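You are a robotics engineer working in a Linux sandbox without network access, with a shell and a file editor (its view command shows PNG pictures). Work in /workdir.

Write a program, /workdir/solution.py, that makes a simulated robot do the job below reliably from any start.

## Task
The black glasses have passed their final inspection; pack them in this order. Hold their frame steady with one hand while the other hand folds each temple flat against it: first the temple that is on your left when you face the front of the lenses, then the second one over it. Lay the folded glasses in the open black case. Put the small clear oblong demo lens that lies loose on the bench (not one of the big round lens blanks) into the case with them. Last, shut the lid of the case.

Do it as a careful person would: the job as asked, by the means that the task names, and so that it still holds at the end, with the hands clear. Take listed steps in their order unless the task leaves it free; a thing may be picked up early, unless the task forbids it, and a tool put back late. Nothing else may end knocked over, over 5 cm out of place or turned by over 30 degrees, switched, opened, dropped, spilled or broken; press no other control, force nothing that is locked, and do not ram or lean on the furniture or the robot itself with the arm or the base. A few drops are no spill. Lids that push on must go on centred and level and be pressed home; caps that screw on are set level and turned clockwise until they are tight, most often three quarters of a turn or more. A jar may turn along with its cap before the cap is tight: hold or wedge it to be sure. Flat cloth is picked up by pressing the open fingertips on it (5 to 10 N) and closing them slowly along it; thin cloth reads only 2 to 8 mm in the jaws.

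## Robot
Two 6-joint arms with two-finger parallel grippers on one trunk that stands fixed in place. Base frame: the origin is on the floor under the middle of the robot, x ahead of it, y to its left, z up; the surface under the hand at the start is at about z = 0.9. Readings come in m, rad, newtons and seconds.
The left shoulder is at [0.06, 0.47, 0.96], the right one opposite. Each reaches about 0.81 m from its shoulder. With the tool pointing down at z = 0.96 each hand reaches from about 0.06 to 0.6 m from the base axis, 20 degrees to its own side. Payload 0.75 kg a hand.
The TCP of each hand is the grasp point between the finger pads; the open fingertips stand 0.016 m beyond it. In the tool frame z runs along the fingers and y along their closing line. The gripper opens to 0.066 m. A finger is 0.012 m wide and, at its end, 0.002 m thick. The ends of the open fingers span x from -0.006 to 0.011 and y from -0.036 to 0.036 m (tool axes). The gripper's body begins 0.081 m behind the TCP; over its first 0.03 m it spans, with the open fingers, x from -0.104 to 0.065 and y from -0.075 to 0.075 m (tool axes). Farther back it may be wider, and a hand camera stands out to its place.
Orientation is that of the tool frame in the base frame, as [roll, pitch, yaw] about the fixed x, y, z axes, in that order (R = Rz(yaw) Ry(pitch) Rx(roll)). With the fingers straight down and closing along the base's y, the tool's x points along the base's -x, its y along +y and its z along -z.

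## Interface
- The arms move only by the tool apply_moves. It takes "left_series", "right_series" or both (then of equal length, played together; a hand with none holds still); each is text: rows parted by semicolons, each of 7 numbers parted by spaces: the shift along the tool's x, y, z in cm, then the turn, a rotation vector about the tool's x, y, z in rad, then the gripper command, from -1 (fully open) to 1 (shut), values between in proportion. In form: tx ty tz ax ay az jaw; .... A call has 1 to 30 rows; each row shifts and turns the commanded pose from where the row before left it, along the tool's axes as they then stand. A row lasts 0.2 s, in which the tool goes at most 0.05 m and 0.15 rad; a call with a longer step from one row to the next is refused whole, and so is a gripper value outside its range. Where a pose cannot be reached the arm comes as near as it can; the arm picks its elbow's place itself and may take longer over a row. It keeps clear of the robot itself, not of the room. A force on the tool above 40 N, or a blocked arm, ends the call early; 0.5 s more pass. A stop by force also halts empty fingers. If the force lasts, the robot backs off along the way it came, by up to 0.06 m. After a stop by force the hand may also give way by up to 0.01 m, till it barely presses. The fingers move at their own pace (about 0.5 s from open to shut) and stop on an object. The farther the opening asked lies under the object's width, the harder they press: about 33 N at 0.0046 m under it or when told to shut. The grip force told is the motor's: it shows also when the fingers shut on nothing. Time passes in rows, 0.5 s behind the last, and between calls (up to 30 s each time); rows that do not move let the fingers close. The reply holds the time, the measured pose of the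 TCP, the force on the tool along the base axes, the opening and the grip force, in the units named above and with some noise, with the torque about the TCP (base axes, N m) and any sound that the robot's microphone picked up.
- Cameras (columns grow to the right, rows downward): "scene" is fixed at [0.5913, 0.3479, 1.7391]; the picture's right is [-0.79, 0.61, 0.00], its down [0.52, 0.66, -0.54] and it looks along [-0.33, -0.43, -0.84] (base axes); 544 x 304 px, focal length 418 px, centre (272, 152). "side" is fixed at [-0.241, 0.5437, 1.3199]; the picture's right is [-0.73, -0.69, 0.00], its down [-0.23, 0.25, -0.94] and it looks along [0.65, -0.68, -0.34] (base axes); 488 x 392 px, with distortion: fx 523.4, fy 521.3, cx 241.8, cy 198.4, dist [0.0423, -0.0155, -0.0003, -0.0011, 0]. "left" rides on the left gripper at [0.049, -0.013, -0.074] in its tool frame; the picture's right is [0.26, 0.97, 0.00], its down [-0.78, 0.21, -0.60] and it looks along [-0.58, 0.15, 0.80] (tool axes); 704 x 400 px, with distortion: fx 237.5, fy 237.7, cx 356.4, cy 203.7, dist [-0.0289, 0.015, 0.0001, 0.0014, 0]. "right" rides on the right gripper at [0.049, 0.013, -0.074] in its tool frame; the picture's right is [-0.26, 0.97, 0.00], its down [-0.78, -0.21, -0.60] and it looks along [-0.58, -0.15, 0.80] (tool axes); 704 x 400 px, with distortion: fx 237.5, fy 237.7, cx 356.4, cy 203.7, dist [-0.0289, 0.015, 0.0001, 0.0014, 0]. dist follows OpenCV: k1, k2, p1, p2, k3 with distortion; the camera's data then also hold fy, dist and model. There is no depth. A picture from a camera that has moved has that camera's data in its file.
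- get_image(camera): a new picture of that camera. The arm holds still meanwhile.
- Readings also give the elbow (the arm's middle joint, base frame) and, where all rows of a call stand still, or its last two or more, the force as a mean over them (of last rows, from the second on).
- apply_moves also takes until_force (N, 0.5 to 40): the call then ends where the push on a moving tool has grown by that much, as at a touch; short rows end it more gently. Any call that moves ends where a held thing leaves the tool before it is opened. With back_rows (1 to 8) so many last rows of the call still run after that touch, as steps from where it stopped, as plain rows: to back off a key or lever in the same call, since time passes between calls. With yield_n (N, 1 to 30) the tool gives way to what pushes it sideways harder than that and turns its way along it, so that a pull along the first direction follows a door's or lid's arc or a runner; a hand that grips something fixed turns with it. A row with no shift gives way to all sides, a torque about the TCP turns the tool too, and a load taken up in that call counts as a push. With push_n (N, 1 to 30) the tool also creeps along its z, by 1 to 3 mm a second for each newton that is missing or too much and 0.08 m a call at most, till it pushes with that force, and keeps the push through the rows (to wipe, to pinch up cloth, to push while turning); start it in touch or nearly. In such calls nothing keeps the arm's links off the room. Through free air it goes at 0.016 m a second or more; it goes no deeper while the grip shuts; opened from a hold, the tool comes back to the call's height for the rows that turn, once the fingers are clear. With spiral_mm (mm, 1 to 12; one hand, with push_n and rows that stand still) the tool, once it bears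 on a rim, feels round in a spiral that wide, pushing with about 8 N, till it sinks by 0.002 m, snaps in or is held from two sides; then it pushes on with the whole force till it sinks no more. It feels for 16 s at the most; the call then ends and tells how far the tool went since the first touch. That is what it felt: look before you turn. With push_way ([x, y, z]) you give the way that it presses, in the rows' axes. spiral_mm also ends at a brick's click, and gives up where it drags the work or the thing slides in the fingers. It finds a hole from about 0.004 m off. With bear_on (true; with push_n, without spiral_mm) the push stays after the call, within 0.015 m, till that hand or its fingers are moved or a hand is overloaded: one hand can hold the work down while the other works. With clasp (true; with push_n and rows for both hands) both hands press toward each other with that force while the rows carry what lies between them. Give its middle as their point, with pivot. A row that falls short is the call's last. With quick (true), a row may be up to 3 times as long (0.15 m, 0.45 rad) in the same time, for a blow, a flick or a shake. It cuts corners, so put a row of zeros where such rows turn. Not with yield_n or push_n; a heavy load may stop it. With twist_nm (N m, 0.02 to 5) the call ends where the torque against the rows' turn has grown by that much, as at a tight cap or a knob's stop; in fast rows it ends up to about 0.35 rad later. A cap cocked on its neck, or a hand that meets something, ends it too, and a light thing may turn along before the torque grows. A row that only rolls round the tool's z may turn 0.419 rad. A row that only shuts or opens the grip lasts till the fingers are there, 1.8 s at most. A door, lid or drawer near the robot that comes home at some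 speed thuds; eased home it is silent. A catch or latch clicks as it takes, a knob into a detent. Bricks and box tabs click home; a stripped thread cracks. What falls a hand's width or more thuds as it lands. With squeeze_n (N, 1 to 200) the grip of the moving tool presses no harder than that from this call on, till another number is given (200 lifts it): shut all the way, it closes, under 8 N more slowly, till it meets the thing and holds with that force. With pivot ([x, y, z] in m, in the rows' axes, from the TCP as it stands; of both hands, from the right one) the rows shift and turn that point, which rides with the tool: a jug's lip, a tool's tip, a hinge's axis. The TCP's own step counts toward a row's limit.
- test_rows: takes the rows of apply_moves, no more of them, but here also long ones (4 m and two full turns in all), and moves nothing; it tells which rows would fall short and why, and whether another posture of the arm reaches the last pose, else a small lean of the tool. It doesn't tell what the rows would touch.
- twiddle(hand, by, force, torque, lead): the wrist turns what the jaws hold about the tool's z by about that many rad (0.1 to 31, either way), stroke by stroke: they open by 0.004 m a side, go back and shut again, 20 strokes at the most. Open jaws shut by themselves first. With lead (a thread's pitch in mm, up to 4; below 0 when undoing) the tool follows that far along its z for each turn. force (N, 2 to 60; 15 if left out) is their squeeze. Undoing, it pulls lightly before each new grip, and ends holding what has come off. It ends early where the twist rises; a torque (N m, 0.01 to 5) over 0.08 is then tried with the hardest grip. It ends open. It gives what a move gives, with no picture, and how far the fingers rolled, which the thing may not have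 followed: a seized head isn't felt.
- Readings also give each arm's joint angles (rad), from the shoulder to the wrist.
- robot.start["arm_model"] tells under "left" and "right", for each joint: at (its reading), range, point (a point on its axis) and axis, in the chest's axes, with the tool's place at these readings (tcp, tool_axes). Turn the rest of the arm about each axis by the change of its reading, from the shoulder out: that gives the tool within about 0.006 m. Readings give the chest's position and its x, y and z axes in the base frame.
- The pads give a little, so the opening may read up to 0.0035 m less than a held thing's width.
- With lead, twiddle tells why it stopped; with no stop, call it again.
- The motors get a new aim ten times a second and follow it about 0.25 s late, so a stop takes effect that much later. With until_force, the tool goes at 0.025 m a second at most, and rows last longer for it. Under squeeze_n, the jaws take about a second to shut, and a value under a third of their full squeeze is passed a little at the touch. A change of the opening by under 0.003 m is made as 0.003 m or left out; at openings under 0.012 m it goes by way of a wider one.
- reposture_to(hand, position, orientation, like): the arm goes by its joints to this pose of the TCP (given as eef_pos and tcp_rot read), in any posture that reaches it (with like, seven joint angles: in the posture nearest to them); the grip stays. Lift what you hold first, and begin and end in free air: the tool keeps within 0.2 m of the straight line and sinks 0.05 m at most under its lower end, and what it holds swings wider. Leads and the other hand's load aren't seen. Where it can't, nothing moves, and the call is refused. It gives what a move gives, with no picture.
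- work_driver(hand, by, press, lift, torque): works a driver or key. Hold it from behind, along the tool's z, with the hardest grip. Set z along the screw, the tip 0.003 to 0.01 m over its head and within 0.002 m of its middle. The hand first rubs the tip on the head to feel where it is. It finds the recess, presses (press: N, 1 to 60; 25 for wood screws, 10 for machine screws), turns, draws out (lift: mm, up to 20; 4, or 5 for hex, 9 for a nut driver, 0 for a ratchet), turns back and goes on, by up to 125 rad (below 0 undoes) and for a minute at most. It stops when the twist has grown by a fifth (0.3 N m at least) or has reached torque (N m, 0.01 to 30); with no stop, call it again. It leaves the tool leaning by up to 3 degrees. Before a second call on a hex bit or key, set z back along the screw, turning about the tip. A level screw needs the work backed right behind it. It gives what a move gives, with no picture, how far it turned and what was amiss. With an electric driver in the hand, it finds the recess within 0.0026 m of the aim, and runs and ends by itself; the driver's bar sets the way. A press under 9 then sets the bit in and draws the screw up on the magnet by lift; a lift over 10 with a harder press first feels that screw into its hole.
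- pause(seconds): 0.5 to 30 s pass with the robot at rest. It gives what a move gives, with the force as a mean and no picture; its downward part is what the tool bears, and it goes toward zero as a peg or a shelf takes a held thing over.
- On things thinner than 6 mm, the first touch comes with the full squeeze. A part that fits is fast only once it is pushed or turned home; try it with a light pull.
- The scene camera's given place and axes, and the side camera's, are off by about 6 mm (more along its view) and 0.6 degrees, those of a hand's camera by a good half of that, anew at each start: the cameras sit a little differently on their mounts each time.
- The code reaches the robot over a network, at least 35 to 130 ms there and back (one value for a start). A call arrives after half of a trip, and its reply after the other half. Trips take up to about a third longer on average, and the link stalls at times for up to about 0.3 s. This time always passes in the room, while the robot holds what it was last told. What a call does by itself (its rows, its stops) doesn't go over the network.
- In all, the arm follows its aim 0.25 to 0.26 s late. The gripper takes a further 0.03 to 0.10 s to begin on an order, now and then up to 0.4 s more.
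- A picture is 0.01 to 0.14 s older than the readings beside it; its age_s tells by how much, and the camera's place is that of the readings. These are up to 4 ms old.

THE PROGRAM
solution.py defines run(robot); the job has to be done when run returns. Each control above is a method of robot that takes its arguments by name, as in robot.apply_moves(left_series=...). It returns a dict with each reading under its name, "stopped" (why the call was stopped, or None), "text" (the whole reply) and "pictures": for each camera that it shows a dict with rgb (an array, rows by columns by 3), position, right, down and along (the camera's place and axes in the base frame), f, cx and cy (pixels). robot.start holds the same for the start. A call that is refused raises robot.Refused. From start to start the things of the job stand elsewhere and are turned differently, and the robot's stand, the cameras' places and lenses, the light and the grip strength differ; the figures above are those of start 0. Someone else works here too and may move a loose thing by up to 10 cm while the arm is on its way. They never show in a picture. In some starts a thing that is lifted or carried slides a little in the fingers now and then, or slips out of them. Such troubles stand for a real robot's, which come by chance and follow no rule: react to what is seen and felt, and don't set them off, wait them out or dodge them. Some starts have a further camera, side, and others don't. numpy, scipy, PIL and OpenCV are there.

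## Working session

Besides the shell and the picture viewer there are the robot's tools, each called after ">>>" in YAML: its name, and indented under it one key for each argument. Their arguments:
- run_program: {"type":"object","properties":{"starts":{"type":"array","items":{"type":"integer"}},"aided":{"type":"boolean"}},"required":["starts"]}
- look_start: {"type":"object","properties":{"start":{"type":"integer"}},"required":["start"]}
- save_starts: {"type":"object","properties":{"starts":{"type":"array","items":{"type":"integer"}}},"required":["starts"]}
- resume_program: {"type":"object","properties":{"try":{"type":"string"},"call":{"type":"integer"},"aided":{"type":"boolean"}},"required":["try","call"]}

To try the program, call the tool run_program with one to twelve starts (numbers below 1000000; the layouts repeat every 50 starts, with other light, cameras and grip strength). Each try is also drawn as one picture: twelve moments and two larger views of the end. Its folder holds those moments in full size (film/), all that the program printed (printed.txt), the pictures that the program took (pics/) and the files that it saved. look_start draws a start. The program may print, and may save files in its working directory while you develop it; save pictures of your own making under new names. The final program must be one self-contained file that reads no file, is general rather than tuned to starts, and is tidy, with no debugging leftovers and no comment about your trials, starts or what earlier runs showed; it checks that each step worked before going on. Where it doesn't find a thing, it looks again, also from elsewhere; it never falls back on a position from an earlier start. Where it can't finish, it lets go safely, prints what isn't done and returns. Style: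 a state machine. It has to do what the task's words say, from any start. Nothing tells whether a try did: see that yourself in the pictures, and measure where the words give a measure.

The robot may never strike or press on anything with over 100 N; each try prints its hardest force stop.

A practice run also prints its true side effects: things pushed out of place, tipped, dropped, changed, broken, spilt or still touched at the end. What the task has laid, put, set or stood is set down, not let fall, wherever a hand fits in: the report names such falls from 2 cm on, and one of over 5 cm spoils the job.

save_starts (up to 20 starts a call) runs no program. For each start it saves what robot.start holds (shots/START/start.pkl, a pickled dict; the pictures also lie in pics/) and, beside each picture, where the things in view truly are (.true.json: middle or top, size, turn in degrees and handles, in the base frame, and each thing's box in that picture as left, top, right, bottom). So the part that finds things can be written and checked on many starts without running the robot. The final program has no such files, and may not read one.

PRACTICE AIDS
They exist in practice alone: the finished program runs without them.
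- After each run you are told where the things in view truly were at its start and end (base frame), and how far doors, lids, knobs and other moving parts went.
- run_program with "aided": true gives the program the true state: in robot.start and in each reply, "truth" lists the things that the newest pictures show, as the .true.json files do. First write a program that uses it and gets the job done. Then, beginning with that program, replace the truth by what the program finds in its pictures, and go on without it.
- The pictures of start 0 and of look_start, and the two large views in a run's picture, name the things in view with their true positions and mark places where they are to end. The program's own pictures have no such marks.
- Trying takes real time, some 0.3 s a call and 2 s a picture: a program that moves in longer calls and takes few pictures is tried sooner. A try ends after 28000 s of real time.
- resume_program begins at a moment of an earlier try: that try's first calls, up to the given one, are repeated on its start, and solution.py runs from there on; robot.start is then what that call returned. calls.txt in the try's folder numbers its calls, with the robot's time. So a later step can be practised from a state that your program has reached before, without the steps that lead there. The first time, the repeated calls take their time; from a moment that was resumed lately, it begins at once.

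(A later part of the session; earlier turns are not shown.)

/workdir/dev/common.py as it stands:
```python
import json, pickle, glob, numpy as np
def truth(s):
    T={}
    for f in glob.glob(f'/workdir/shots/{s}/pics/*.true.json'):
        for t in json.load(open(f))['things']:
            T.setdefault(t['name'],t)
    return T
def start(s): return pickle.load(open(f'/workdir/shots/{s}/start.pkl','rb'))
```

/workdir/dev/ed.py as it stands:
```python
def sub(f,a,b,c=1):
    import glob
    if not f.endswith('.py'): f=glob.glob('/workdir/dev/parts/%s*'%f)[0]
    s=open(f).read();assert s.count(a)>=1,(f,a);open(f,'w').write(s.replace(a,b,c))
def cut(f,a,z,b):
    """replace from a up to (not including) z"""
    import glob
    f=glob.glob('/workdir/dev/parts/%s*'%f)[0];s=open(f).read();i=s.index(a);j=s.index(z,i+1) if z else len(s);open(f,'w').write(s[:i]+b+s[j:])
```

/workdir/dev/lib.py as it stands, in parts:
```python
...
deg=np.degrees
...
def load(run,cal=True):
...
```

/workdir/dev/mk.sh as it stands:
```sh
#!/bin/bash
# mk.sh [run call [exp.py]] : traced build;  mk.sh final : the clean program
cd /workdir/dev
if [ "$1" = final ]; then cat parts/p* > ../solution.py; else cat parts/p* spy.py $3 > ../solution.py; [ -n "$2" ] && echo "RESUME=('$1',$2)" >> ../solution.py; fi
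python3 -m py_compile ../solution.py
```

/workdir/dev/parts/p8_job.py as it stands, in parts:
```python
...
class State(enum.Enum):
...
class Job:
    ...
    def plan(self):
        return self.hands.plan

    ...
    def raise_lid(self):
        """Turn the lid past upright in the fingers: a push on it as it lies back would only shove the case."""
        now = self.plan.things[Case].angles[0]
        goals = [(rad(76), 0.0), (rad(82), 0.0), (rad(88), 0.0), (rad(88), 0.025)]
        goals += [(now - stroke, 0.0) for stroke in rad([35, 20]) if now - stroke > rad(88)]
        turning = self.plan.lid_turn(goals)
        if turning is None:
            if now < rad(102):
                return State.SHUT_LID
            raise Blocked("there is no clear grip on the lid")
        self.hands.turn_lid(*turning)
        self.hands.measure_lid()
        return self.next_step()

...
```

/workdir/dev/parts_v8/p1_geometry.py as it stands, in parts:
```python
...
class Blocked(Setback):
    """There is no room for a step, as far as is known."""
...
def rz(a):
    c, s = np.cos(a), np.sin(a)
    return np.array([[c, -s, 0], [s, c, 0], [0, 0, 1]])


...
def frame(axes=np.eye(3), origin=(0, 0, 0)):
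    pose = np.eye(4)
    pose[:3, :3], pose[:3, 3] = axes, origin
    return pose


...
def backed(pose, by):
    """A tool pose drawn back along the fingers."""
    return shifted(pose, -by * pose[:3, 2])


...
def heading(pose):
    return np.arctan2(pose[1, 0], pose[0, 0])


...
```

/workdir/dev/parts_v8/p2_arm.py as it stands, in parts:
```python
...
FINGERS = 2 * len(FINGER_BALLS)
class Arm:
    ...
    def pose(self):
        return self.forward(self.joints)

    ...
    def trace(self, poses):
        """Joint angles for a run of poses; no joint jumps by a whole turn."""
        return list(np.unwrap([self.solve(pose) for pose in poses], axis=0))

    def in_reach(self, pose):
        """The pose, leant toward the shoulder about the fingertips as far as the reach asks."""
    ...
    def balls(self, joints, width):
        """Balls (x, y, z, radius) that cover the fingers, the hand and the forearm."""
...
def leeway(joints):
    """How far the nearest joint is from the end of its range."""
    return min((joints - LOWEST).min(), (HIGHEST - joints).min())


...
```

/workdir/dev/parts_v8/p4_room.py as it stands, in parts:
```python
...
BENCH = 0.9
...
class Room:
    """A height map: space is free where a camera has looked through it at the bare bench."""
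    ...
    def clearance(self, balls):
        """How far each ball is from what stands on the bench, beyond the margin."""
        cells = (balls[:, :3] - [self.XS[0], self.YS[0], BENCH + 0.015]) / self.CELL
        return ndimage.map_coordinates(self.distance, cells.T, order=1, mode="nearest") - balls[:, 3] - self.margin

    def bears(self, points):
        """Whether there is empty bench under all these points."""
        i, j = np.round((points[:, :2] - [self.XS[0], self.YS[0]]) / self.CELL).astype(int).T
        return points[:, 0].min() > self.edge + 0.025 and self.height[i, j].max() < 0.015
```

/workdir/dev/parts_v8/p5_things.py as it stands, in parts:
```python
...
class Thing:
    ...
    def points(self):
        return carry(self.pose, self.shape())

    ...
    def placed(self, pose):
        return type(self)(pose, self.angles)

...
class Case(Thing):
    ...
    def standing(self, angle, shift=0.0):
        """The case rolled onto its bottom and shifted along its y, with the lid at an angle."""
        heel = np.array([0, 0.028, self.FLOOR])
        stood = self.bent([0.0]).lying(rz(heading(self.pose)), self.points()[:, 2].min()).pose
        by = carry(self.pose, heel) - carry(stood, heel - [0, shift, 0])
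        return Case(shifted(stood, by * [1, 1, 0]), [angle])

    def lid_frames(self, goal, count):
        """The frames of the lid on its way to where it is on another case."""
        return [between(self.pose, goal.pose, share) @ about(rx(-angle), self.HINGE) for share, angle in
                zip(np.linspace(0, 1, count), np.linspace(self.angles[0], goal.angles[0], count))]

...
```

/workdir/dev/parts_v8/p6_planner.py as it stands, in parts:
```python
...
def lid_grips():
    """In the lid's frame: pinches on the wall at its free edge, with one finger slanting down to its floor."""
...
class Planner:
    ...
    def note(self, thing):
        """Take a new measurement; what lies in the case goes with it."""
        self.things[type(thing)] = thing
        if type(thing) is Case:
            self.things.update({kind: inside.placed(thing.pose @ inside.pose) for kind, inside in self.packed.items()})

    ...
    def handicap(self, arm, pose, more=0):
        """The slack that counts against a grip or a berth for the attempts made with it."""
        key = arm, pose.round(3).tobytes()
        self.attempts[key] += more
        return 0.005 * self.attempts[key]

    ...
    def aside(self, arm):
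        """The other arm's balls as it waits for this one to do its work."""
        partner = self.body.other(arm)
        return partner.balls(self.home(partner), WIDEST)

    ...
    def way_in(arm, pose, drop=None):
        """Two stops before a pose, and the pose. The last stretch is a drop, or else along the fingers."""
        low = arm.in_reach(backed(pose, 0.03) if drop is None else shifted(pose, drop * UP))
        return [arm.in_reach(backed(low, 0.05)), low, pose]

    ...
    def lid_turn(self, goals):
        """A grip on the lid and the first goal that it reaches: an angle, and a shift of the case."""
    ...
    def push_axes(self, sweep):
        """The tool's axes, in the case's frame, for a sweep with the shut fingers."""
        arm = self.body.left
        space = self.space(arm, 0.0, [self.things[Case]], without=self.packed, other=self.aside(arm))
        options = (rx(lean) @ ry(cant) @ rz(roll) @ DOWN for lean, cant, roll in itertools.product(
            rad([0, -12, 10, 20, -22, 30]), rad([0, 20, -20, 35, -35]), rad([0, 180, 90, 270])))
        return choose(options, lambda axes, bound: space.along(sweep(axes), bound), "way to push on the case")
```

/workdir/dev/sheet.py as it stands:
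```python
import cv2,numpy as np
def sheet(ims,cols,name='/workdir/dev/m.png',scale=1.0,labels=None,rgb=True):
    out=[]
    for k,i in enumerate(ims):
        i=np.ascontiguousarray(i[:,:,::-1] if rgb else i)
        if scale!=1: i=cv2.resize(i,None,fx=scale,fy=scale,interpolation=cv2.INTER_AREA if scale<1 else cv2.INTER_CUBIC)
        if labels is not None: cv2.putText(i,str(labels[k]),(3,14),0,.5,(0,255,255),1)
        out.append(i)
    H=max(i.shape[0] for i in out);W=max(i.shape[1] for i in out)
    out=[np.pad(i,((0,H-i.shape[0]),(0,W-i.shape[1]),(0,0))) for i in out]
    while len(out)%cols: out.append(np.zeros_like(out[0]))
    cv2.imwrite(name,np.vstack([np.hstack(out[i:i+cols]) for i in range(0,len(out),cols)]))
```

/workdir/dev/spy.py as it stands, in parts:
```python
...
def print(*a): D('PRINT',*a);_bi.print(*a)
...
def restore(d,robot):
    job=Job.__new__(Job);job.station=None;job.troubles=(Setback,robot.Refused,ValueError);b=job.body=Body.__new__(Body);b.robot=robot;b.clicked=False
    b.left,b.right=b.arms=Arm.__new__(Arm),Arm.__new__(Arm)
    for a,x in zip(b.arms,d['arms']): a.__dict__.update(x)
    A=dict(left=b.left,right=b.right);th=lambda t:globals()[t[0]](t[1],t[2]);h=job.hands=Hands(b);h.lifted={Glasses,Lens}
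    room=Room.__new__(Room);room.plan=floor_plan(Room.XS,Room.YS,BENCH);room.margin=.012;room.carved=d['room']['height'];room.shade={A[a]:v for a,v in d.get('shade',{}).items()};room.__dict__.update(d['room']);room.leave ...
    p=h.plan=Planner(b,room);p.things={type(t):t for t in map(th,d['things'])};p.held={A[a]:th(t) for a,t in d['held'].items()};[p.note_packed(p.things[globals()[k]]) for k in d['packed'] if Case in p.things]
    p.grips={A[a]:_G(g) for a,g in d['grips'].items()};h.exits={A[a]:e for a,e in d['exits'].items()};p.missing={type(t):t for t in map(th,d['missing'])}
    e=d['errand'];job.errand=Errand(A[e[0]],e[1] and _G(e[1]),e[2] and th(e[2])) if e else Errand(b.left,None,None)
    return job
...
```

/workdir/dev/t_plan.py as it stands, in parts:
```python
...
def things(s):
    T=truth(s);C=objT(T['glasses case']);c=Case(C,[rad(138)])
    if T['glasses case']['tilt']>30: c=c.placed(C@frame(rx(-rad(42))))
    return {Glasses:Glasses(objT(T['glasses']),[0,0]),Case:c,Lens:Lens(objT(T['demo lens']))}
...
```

```bash
cd /workdir/dev && sed -n '/RAISE_LID/,$p' ../runs/041_start165/trace.txt | cut -c1-200 | head -50; ls ../runs/041_start165/ | tr '\n' ' '; ls -d ../runs/*start{15,65,115} 2>/dev/null; cat lib.py | head -40
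```

```text
 145  261 RAISE_LID cpu 43 | sses [522 202 921] y89.0 t0 l 89.0 r 85.2 lens [496 211 911] y91.0 t21 case [509 209 915] y-92.0 t0 b 138.0
 145  261   lidgrip goal 117 shift 0.000 phi 90 cant 0
 147  266   track Case [510.1 213.3 914.9] rot [ -0.5   0.4 -91. ] ang [135.1] sup 0.55/70 newest 0.55/70
 149  268   track Case [510.  213.2 914.7] rot [ -0.3   0.7 -90.8] ang [135.2] sup 0.54/121 newest 0.48/51
 152  273   grasp left 0.0034
 161  288   lid Case [511.8 210.4 914.2] rot [  0.1  -0.1 -90.4] ang [118.] sup 0.71/496
 161  288 RAISE_LID cpu 46 | sses [523 200 921] y90.0 t0 l 89.0 r 85.2 lens [494 208 910] y93.0 t19 case [509 207 915] y-91.0 t0 b 116.2
 161  288 PRINT RAISE_LID: there is no clear grip on the lid
 161  288 LOOK_AGAIN cpu 47 | sses [523 200 921] y90.0 t0 l 89.0 r 85.2 lens [494 208 910] y93.0 t19 case [509 207 915] y-91.0 t0 b 116.2
 167  300   track Case [511.8 210.3 914.3] rot [  0.2  -0.3 -90.6] ang [117.7] sup 0.71/489 newest 0.65/169
 167  300 RECOVER cpu 48 | sses [523 200 921] y90.0 t0 l 89.0 r 85.2 lens [494 208 910] y93.0 t19 case [509 207 915] y-91.0 t0 b 116.2
 167  300 RAISE_LID cpu 48 | sses [523 200 921] y90.0 t0 l 89.0 r 85.2 lens [494 208 910] y93.0 t19 case [509 207 915] y-91.0 t0 b 116.2
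 167  300 PRINT RAISE_LID: there is no clear grip on the lid
 167  300 LOOK_AGAIN cpu 49 | sses [523 200 921] y90.0 t0 l 89.0 r 85.2 lens [494 208 910] y93.0 t19 case [509 207 915] y-91.0 t0 b 116.2
 173  310   track Case [511.8 210.3 914.5] rot [  0.1  -0.3 -90.6] ang [117.3] sup 0.71/495 newest 0.76/155
 173  310 RECOVER cpu 49 | sses [523 200 921] y90.0 t0 l 89.0 r 85.2 lens [494 208 910] y93.0 t19 case [509 207 915] y-91.0 t0 b 116.2
 173  310 RAISE_LID cpu 49 | sses [523 200 921] y90.0 t0 l 89.0 r 85.2 lens [494 208 910] y93.0 t19 case [509 207 915] y-91.0 t0 b 116.2
 173  310 PRINT RAISE_LID: there is no clear grip on the lid
 173  310 LOOK_AGAIN cpu 50 | sses [523 200 921] y90.0 t0 l 89.0 r 85.2 lens [494 208 910] y93.0 t19 case [509 207 915] y-91.0 t0 b 116.2
 179  320   track Case [511.8 210.5 914.3] rot [  0.2  -0.3 -90.6] ang [117.5] sup 0.72/493 newest 0.65/171
 179  320 RECOVER cpu 50 | sses [523 200 921] y90.0 t0 l 89.0 r 85.2 lens [494 208 910] y93.0 t19 case [509 207 915] y-91.0 t0 b 116.2
 179  320 RAISE_LID cpu 50 | sses [523 200 921] y90.0 t0 l 89.0 r 85.2 lens [494 208 910] y93.0 t19 case [509 207 915] y-91.0 t0 b 116.2
 179  320 PRINT RAISE_LID: there is no clear grip on the lid
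 179  320 LOOK_AGAIN cpu 51 | sses [523 200 921] y90.0 t0 l 89.0 r 85.2 lens [494 208 910] y93.0 t19 case [509 207 915] y-91.0 t0 b 116.2
 185  330   track Case [511.7 210.3 914.4] rot [  0.2  -0.3 -90.6] ang [117.3] sup 0.72/491 newest 0.76/156
 185  330 RECOVER cpu 52 | sses [523 200 921] y90.0 t0 l 89.0 r 85.2 lens [494 208 910] y93.0 t19 case [509 207 915] y-91.0 t0 b 116.2
 185  330 RAISE_LID cpu 52 | sses [523 200 921] y90.0 t0 l 89.0 r 85.2 lens [494 208 910] y93.0 t19 case [509 207 915] y-91.0 t0 b 116.2
 185  330 PRINT RAISE_LID: there is no clear grip on the lid
 185  330 LOOK_AGAIN cpu 53 | sses [523 200 921] y90.0 t0 l 89.0 r 85.2 lens [494 208 910] y93.0 t19 case [509 207 915] y-91.0 t0 b 116.2
 191  340   track Case [511.8 210.4 914.2] rot [  0.1  -0.3 -90.6] ang [117.4] sup 0.72/489 newest 0.67/169
 191  340 RECOVER cpu 53 | sses [523 200 921] y90.0 t0 l 89.0 r 85.2 lens [494 208 910] y93.0 t19 case [509 207 915] y-91.0 t0 b 116.2
 191  340 RAISE_LID cpu 53 | sses [523 200 921] y90.0 t0 l 89.0 r 85.2 lens [494 208 910] y93.0 t19 case [509 207 915] y-91.0 t0 b 116.2
 191  340 PRINT RAISE_LID: there is no clear grip on the lid
 191  340 FINISH cpu 54 | sses [523 200 921] y90.0 t0 l 89.0 r 85.2 lens [494 208 910] y93.0 t19 case [509 207 915] y-91.0 t0 b 116.2
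 192  344 PRINT Not done: shutting the lid.
 192  344 END real 551 s, cpu 54 s | sses [523 200 921] y90.0 t0 l 89.0 r 85.2 lens [494 208 910] y93.0 t19 case [509 207 915] y-91.0 t0 b 116.2
calls.txt film film.png log.pkl pics printed.txt solution.py state_0.pkl state_112.pkl state_126.pkl state_139.pkl state_145.pkl state_161.pkl state_167.pkl state_173.pkl state_179.pkl state_185.pkl state_191.pkl state_24.pkl state_37.pkl state_49.pkl state_61.pkl state_75.pkl state_81.pkl state_97.pkl trace.txt ../runs/024_start15
../runs/029_start65
../runs/035_start115
import glob,pickle,os,sys
_src=''.join(open(f).read() for f in sorted(glob.glob('/workdir/dev/parts/p*.py')))
exec(compile(_src,'parts','exec'),globals())
from common import truth,start
from sheet import sheet
np.set_printoptions(precision=4,suppress=True,linewidth=200)
deg=np.degrees
def objT(t): return frame(rz(rad(t['yaw'])),t['centre'])
class Fake:
    def __init__(s,st): s.start=st
def load(run,cal=True):
    L=pickle.load(open(f'/workdir/runs/{run}/log.pkl','rb'));b=Body(Fake(L['start']));V=[]
    F={h:iter([f for f in sorted(glob.glob(f'/workdir/runs/{run}/pics/*_{h}.png'),key=lambda f:int(os.path.basename(f).split('_')[0])) if '/000_' not in f]) for h in('left','right')}
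    for v in L['views']:
        a=b.left if v['side']=='left' else b.right;o=b.other(a)
        a.read,a.width,o.read,o.width=v['read'],v['width'],v['oread'],v['owidth']
        im=cv2.imread(next(F[v['side']]))[...,::-1]
        w=View(dict(v['pic'],rgb=im),a,o);w.n=v['n'];w.truth=v['truth'];V.append(w)
    if cal:
        f=glob.glob(f'/workdir/runs/{run}/state_24.pkl')
        if f and cal!='new':
            for a,x in zip(b.arms,pickle.load(open(f[0],'rb'))['arms']): a.zero,a.mount=x['zero'],x['mount']
        else: calibrate(b.arms,V[:16])
        for v in V:v.place()
    return L,b,V
def old_views(s):
    V,x=pickle.load(open(f'/workdir/dev/V{s}.pkl','rb'));st=start(s);out=[]
    for v in V:
        h=v['h'] if isinstance(v['h'],str) else ('left','right')[v['h']]
        p=st['pictures'][h];w=View.__new__(View);w.rgb=np.ascontiguousarray(v['rgb']);w.focal=np.array([p['f'],p['fy']]);w.centre=np.array([p['cx'],p['cy']]);w.bend=np.array(p['dist'],float)
        w.pose=v['M'];w.hidden=v['mask']>0;w.layers={};w.arm=h;out.append(w)
    return out
def overlay(thing,v,scale=2,pad=25,color=True):
    P=thing.points();px=v.project(P);idx,n,half=thing.edges(v,px);ok=v.sees(P[idx]);im=cv2.resize(v.rgb,None,fx=scale,fy=scale,interpolation=cv2.INTER_CUBIC)
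    if ok.sum()<3: return None
    hit=thing.feel(v,np.arange(-4,4.1,.5))[2][:,5:-5].max(1);q=(px[idx]+n*half[:,None])[ok]
    for p,h in zip(q,hit): cv2.circle(im,fixed((p+.5)*scale-.5).tolist(),10,(0,255,0) if h>.5 else (0,120,255),-1,shift=3)
    lo=np.maximum(q.min(0)-pad,0)*scale;hi=(q.max(0)+pad)*scale
    return im[int(lo[1]):int(hi[1]),int(lo[0]):int(hi[0])]
def gallery(ims,cols=4,size=(400,280),labels=None,name='/workdir/dev/m.png'):
```

View /workdir/runs/041_start165/film.png

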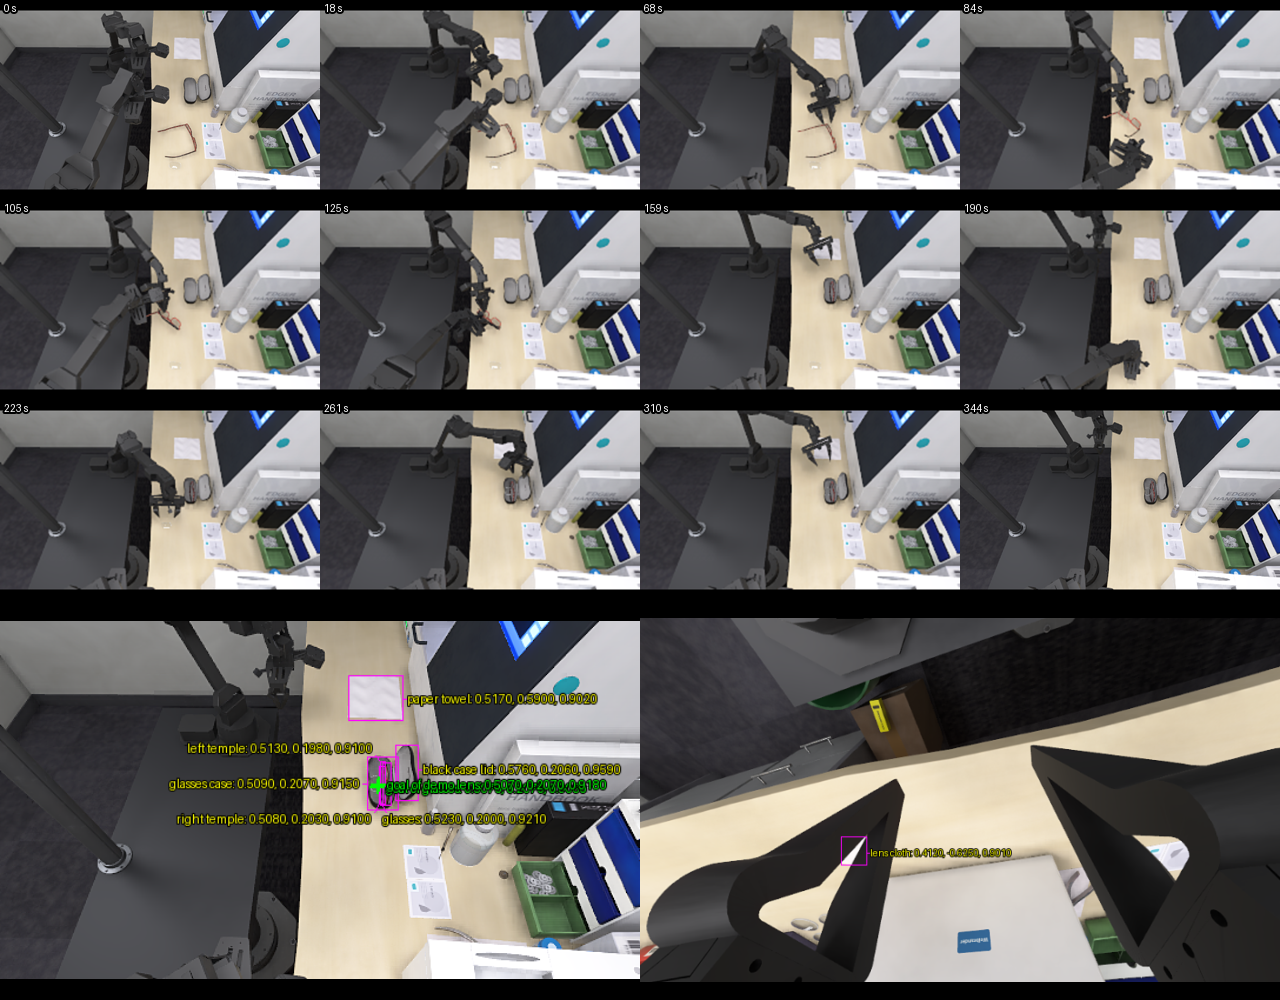

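```bash
cd /workdir/dev && for r in 029_start65 035_start115; do grep -E "lidgrip|  lid |PRINT|RAISE|SHUT_LID" ../runs/$r/trace.txt | cut -c1-130; echo; done; sed -n '40,70p' lib.py; ls t_*.py
```

```text
 139  256 RAISE_LID cpu 47 | sses [520 203 921] y89.0 t0 l 89.0 r 85.2 lens [496 210 912] y-92.0 t23 case [509 210 915] y-92.0 t0 
 139  256   lidgrip goal 103 shift 0.000 phi 90 cant -15
 156  287   lid Case [519.1 213.  914.7] rot [ -0.    0.  -94.2] ang [97.4] sup 0.73/504
 156  287 RAISE_LID cpu 50 | sses [527 203 921] y87.0 t0 l 89.0 r 85.2 lens [502 211 911] y-91.0 t21 case [517 211 915] y-94.0 t0 
 156  287   lidgrip goal 76 shift 0.000 phi 45 cant 0
 172  320   lid Case [518.7 212.  914. ] rot [  0.2   0.1 -94.1] ang [75.1] sup 0.60/476
 172  320 SHUT_LID cpu 52 | sses [526 202 921] y87.0 t0 l 89.0 r 85.2 lens [501 211 911] y-91.0 t21 case [516 210 915] y-94.0 t0 b
 190  356   lid Case [519.3 211.1 909.7] rot [  1.1  -0.1 -94.1] ang [0.] sup 0.00/0
 191  363 PRINT The glasses and the lens are packed.

 132  227 PRINT STOW_LENS: injected drop
 133  227 PRINT RECOVER: lost track of the demo lens: slipped out of the fingers
 145  243 RAISE_LID cpu 37 | sses [522 209 921] y90.0 t0 l 89.0 r 85.2 lens [495 212 911] y98.0 t19 case [509 210 915] y-92.0 t0 b
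 145  243   lidgrip goal 103 shift 0.000 phi 90 cant -15
 162  276   lid Case [517.7 215.6 916.1] rot [ -0.4   0.4 -94.5] ang [96.9] sup 0.75/521
 162  276 RAISE_LID cpu 40 | sses [530 210 921] y87.0 t0 l 89.0 r 85.2 lens [502 213 910] y91.0 t19 case [516 213 915] y-95.0 t0 b
 162  276   lidgrip goal 76 shift 0.000 phi 45 cant 0
 178  303   lid Case [515.2 215.  915.2] rot [ -0.2  -0.1 -94.4] ang [75.1] sup 0.63/479
 178  303 SHUT_LID cpu 41 | sses [527 208 921] y87.0 t0 l 89.0 r 85.2 lens [499 211 910] y91.0 t19 case [513 211 915] y-95.0 t0 b 
 197  342   lid Case [514.3 213.6 914.2] rot [  0.1   0.9 -94.2] ang [0.] sup 0.00/0
 199  351 PRINT The glasses and the lens are packed.

def gallery(ims,cols=4,size=(400,280),labels=None,name='/workdir/dev/m.png'):
    out=[]
    for i in ims:
        if i is None or i.size==0: i=np.zeros((10,10,3),np.uint8)
        f=min(size[0]/i.shape[1],size[1]/i.shape[0]);i=cv2.resize(i,None,fx=f,fy=f,interpolation=cv2.INTER_AREA if f<1 else cv2.INTER_LINEAR)[:size[1],:size[0]]
        out.append(np.pad(i,((0,size[1]-i.shape[0]),(0,size[0]-i.shape[1]),(0,0))))
    sheet(out,cols,name=name,labels=labels)
def show(t,T=None):
    T=np.eye(4) if T is None else T
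    return '%s rot %s ang %s sup %.2f n %d'%(((t.pose[:3,3]-T[:3,3])*1e3).round(1),deg(turn_of(t.pose[:3,:3]@T[:3,:3].T)).round(1),deg(t.angles).round(1),t.support,t.probes)
def runviews(run,cal):
    """views of a resumed run, calibrated by another run"""
    _,b,_=load(cal);Lg=pickle.load(open(f'/workdir/runs/{run}/log.pkl','rb'));V=[]
    F={h:iter([f for f in sorted(glob.glob(f'/workdir/runs/{run}/pics/*_{h}.png'),key=lambda f:int(os.path.basename(f).split('_')[0])) if '/000_' not in f][-sum(v['side']==h for v in Lg['views']):]) for h in('left','right')}
    for v in Lg['views']:
        a=b.left if v['side']=='left' else b.right;o=b.other(a)
        a.read,a.width,o.read,o.width=v['read'],v['width'],v['oread'],v['owidth']
        w=View(dict(v['pic'],rgb=cv2.imread(next(F[v['side']]))[...,::-1]),a,o);w.n=v['n'];w.truth=v['truth'];V.append(w)
    return Lg,b,V
def full(thing,v,scale=1.0):
    """whole picture with the model drawn on it"""
    im=cv2.resize(v.rgb,None,fx=scale,fy=scale,interpolation=cv2.INTER_CUBIC).copy();P=thing.points();px=v.project(P);idx,n,half=thing.edges(v,px);ok=v.sees(P[idx])
    for p in px[v.depth(P)>.02]: cv2.circle(im,fixed((p+.5)*scale-.5).tolist(),6,(255,0,255),-1,shift=3)
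    if ok.sum():
        hit=thing.feel(v,np.arange(-4,4.1,.5))[2][:,5:-5].max(1)
        for p,h in zip((px[idx]+n*half[:,None])[ok],hit): cv2.circle(im,fixed((p+.5)*scale-.5).tolist(),12,(0,255,0) if h>.5 else (0,120,255),-1,shift=3)
    return im
def fits(L,V,n,tag=None):
    f=[f for f in L['fits'] if f[0]==n and tag in(None,f[1])][-1];t=globals()[f[2]](f[3],f[4]);W=[v for v in V if v.n in f[5]]
    return t,[v.from_frame(v.tool) for v in W] if f[1]=='load' else W
_spy=open('/workdir/dev/spy.py').read();exec(_spy[_spy.index('def _G('):_spy.index('for _s in State:')],globals())
t_aim.py
t_c.py
t_calls.py
t_dbg.py
t_fall.py
t_fit.py
t_fold.py
t_force.py
t_grips.py
t_in.py
t_lensrank.py
t_lg.py
t_lid.py
t_lidreach.py
t_map.py
t_pack.py
t_plan.py
t_real.py
t_search.py
t_shut.py
t_slide.py
t_slide2.py
t_slide3.py
t_slide_data.py
t_slips.py
t_survey.py
t_survey2.py
t_survey3.py
t_temple.py
t_temple_data.py
t_tip.py
t_x.py
t_y.py
t_z.py
```

```bash
cd /workdir/dev && cat > t_l165.py <<'E'
from lib import *
run,n=sys.argv[1],int(sys.argv[2])
job=restore(pickle.load(open(f'/workdir/runs/{run}/state_{n}.pkl','rb')),None);plan=job.plan;arm=job.body.left;case=plan.things[Case]
print(case.pose[:3,3],deg(heading(case.pose)),deg(case.angles),'margin',plan.room.margin)
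H=plan.room.height;X,Y=Room.XS,Room.YS
for i in np.where((X>0.5)&(X<0.73))[0][::-1]: print('%.2f'%X[i],' '.join('%2d'%round(h*100) for h in H[i,(Y>0.04)&(Y<0.4)]))
space=plan.space(arm,0.034,[case],without=plan.packed,other=plan.aside(arm))
def parts(j):
    b=arm.balls(j,space.width);ends,rest=b[:FINGERS],b[FINGERS:]
    return dict(reach=.15*leeway(j),bench=(rest[:,2]-rest[:,3]).min()-BENCH,room=plan.room.clearance(rest).min(),roomf=plan.room.clearance(ends).min()+.032,body=(space.all.query(rest[:,:3])[0]-rest[:,3]).min()-.004)
names=list(itertools.product([45,24,14,90],[0,15,-15,27,-27,36,-36],(0,180)))
now=deg(case.angles[0])
for goal in (76,88,now-20,now-10):
    frames=case.lid_frames(case.standing(rad(goal)),5);out=[]
    for nm,g in zip(names,lid_grips()):
        poses=[l@g.pose for l in frames];way=plan.way_in(arm,poses[0])+poses[1:]+[arm.in_reach(backed(poses[-1],.045))]
        P=[parts(j) for j in arm.trace(way)];v,k,i=min((v,k,i) for i,p in enumerate(P) for k,v in p.items())
        out.append((round(v*1e3,1),nm,k,i,deg(arm.trace(way)[i]).round().astype(int).tolist() if k=='reach' else '',round(plan.handicap(arm,g.pose),3)))
    print('goal',round(goal));[print('  ',o) for o in sorted(out,key=lambda o:-o[0])[:5]]
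E
python3 t_l165.py 041_start165 185
```

```text
Traceback (most recent call last):
  File "/workdir/dev/t_l165.py", line 3, in <module>
    job=restore(pickle.load(open(f'/workdir/runs/{run}/state_{n}.pkl','rb')),None);plan=job.plan;arm=job.body.left;case=plan.things[Case]
  File "<string>", line 3, in restore
AttributeError: 'NoneType' object has no attribute 'Refused'
```

```bash
cd /workdir/dev && sed -i "s/job.troubles=(Setback,robot.Refused,ValueError)/job.troubles=(Setback,getattr(robot,'Refused',Setback),ValueError)/" spy.py && python3 t_l165.py 041_start165 185
```

```text
[0.5117 0.2103 0.9144] -90.63909595133237 [117.3495] margin 0.0
0.72 32 32 32 32 32 32 32 32 32 32 32 32 32 32 32 32 32 32 32 32 32 32 32 32 32 32 32 32 32 32 32 32 32 32 32 32
0.71  4  4  4  4  4 32 32 32 32 32 32 32 32 32 32 32 32 32 32 32 32 32 32 32 32 32 32 32 32 32 32 32 32 32 32 32
0.70  4  4  4  4  4 32 32 32 32 32 32 32 32 32 32 32 32 32 32 32 32 32 32 32 32 32 32 32 32 32 32 32 32 32 32 32
0.69  0  0  0  0  0 32 32 32 32 32 32 32 32 32 32 32 32 32 32 32 32 32 32 32 32 32 32 32 32 32 32 32 32 32 32 32
0.68  0  0  0  0  0 32 32 32 32 32 32 32 32 32 32 32 32 32 32 32 32 32 32 32 32 32 32 32 32 32 32 32 32 32 32 32
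0.67  0  0  0  0  0 32 32 32 32 32 32 32 32 32 32 32 32 32 32 32 32 32 32 32 32 32 32 32 32 32 32 32 32 32 32 32
0.66  0  0  0  0  0 32 32 32 32 32 32 32 32 32 32 32 32 32 32 32 32 32 32 32 32 32 32 32 32 32 32 32 32 32 32 32
0.65  0  0  7  7  7 32 32 32 32 32 32 32 32 32 32 32 32 32 32 32 32 32 32 32 32 32 32 32 32 32 32 32 32 32 32 32
0.64  0  0 32 32 32 32 32 32 32 32 32 32 32 32 32 32 32 32 32 32 32 32 32 32 32 32 32 32 32 32 32 32 32 32 32 32
0.63  1 32 32 32 32  0  0  0  0  0  0  0 32 32 32 32 32 32 32 32 32 32 32 32 32 32 32  0  0  0  0  0  0  0  0  0
0.62  1 32 32 32 32  0  0  0  0  0  0  0  0  0  0  0  0  0  0  0  0  0  0  0  0 32 32  0  0  0  0  0  0  0  0  0
0.61  0  0 32 32  0  0  0  0  0  0  0  0  0  0  0  0  0  0  0  0  0  0  0  0  0  0  0  0  0  0  0  0  0  0  0  0
0.60  0  0  0  0  0  0  0  0  0  0  0  0  0  0  0  0  0  0  0  0  0  0  0  0  0  0  0  0  0  0  0  0  0  0  0  0
0.59  0  0  0  0  0  0  0  0  0  0  0  0  0  0  0  0  0  0  0  0  0  0  0  0  0  0  0  0  0  0  0  0  0  0  0  0
0.58  0  0  0  0  0  0  0  0  0  0  0  0  0  0  0  0  0  0  0  0  0  0  0  0  0  0  0  0  0  0  0  0  0  0  0  0
0.57  0  0  0  0  0  0  0  0  0  0  0  0  0  0  0  0  0  0  0  0  0  0  0  0  0  0  0  0  0  0  0  0  0  0  0  0
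0.56  0  0  0  0  0  0  0  0  0  0  0  0  0  0  0  0  0  0  0  0  0  0  0  0  0  0  0  0  0  0  0  0  0  0  0  0
0.55  0  0  0  0  0  0  0  0  0  0  0  0  0  0  0  0  0  0  0  0  0  0  0  0  0  0  0  0  0  0  0  0  0  0  0  0
0.54  0  0  0  0  0  0  0  0  0  0  0  0  0  0  0  0  0  0  0  0  0  0  0  0  0  0  0  0  0  0  0  0  0  0  0  0
0.53  0  0  0  0  0  0  0  0  0  0  0  0  0  0  0  0  0  0  0  0  0  0  0  0  0  0  0  0  0  0  0  0  0  0  0  0
0.52  0  0  0  0  0  0  0  0  0  0  0  0  0  0  0  0  0  0  0  0  0  0  0  0  0  0  0  0  0  0  0  0  0  0  0  0
0.51  0  0  0  0  0  0  0  0  0  0  0  0  0  0  0  0  0  0  0  0  0  0  0  0  0  0  0  0  0  0  0  0  0  0  0  0
0.50  0  0  0  0  0  0  0  0  0  0  0  0  0  0  0  0  0  0  0  0  0  0  0  0  0  0  0  0  0  0  0  0  0  0  0  0
goal 76
   (np.float64(-6.4), (45, 0, 0), 'room', 2, '', 0.0)
   (np.float64(-14.3), (45, -15, 0), 'reach', 6, [33, 10, 109, -83, 13, 10], 0.0)
   (np.float64(-17.3), (90, 27, 0), 'body', 5, '', 0.0)
   (np.float64(-20.3), (90, 36, 0), 'body', 6, '', 0.0)
   (np.float64(-21.0), (45, -36, 180), 'room', 2, '', 0.0)
goal 88
   (np.float64(-6.4), (45, 0, 0), 'room', 2, '', 0.0)
   (np.float64(-6.6), (45, 0, 180), 'room', 2, '', 0.0)
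   (np.float64(-8.1), (45, -15, 0), 'room', 2, '', 0.0)
   (np.float64(-9.3), (45, -15, 180), 'room', 2, '', 0.0)
   (np.float64(-9.9), (90, 15, 0), 'body', 6, '', 0.0)
goal 97
   (np.float64(-2.4), (90, 15, 0), 'body', 6, '', 0.0)
   (np.float64(-6.4), (45, 0, 0), 'room', 2, '', 0.0)
   (np.float64(-6.6), (45, 0, 180), 'room', 2, '', 0.0)
   (np.float64(-6.9), (90, 27, 0), 'body', 6, '', 0.0)
   (np.float64(-8.1), (45, -15, 0), 'room', 2, '', 0.0)
goal 107
   (np.float64(10.0), (90, 0, 0), 'reach', 6, [40, 20, 103, -105, 38, 33], 0.0)
   (np.float64(9.4), (90, 15, 0), 'body', 6, '', 0.0)
   (np.float64(5.0), (90, 27, 0), 'body', 6, '', 0.0)
   (np.float64(1.7), (90, 36, 0), 'body', 6, '', 0.0)
   (np.float64(-6.4), (45, 0, 0), 'room', 2, '', 0.0)
```

```bash
cd /workdir/dev && cat > t_chain.py <<'E'
# offline: can the planner get the lid down from random placements of the case?
from lib import *
import time
def goals_old(now):
    g=[(rad(76),0.0),(rad(82),0.0),(rad(88),0.0),(rad(88),0.025)]
    return g+[(now-s,0.0) for s in rad([35,20]) if now-s>rad(88)]
def goals_new(now):
    g=[(rad(76),0.0),(rad(82),0.0),(rad(88),0.0),(rad(88),0.025)]
    return g+[(now-s,0.0) for s in rad([35,20,13,8]) if now-s>rad(88)]
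def chain(plan,case,goals):
    plan.things={Case:case};plan.packed={};plan.room.margin=.012;steps=[];looks=0
    for _ in range(14):
        now=plan.things[Case].angles[0];t=None
        try:
            if now>rad(92):
                t=plan.lid_turn(goals(now))
                if t is None and now>=rad(102): raise Blocked('grip')
            if t is None:
                plan.push_axes(plan.lid_sweep);return True,steps
            plan.note(plan.things[Case].standing(*t[1]));steps.append(round(deg(t[1][0])))
        except Blocked as b:
            looks+=1;steps.append('B' if 'grip' in str(b) else 'P');plan.room.margin=max(plan.room.margin-.004,0)
            if looks>3: break
    return False,steps
if __name__=='__main__':
    rng=np.random.default_rng(int(sys.argv[1]));runs=sorted(glob.glob('/workdir/runs/04[01]_start*'));res=[];t0=time.time()
    while time.time()-t0<float(sys.argv[2]):
        r=runs[rng.integers(len(runs))];job=restore(pickle.load(open(r+'/state_24.pkl','rb')),None);plan=job.plan;c=plan.things[Case]
        if c.tipped: continue
        a=rng.uniform(0,2*np.pi);d=rng.uniform(0.0,0.1);c=c.placed(frame(rz(rng.uniform(-np.pi,np.pi)),c.pose[:3,3]+[d*np.cos(a),d*np.sin(a),0]))
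        if not plan.room.bears(c.points()): continue
        new=chain(plan,c,goals_new);old=chain(plan,c,goals_old) if len(new[1])>1 else new
        res.append((old[0],new[0]))
        if not(old[0] and new[0]): print(r[-3:],(c.pose[:2,3]*1e3).round(),round(deg(heading(c.pose))),'edge %.2f'%plan.room.edge,'old',old,'new',new,flush=True)
    print(len(res),np.sum(res,0))
E
(python3 t_chain.py 1 240 > /tmp/c1.txt 2>&1 & python3 t_chain.py 2 240 > /tmp/c2.txt 2>&1; wait); cat /tmp/c1.txt /tmp/c2.txt | cut -c1-170
```

```text
168 [525. 189.] -131 edge 0.34 old (False, [119, 'B', 'B', 'B', 'B']) new (True, [119, 111, 76])
168 [494. 163.] -122 edge 0.34 old (False, [119, 'B', 'B', 'B', 'B']) new (True, [119, 111, 76])
167 [445.  55.] -130 edge 0.25 old (False, [119, 'B', 'B', 'B', 'B']) new (True, [119, 106, 76])
168 [501. 127.] -115 edge 0.34 old (False, [119, 'B', 'B', 'B', 'B']) new (True, [119, 106, 76])
168 [537.  95.] 60 edge 0.34 old (False, [104, 'B', 'B', 'B', 'B']) new (False, [104, 'B', 'B', 'B', 'B'])
515 [510 514]
168 [516. 153.] -121 edge 0.34 old (False, [119, 'B', 'B', 'B', 'B']) new (True, [119, 111, 76])
170 [502. 202.] -106 edge 0.29 old (False, [119, 'B', 'B', 'B', 'B']) new (True, [119, 106, 76])
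170 [490. 178.] -112 edge 0.29 old (False, [119, 'B', 'B', 'B', 'B']) new (True, [119, 106, 76])
687 [684 687]
```

```bash
cd /workdir/dev && cat > /tmp/e2.py <<'E'
from ed import *
sub('p8', "rad([35, 20]) if", "rad([35, 20, 13, 8]) if")
sub('p8', """            if now < rad(102):
                return State.SHUT_LID
""", """            if now < rad(102 if self.plan.room.margin > 0.001 else 112):
                return State.SHUT_LID
""")
E
PYTHONPATH=. python3 /tmp/e2.py && awk 'length>120' parts/p*; ./mk.sh && echo built
```

```text
built
```

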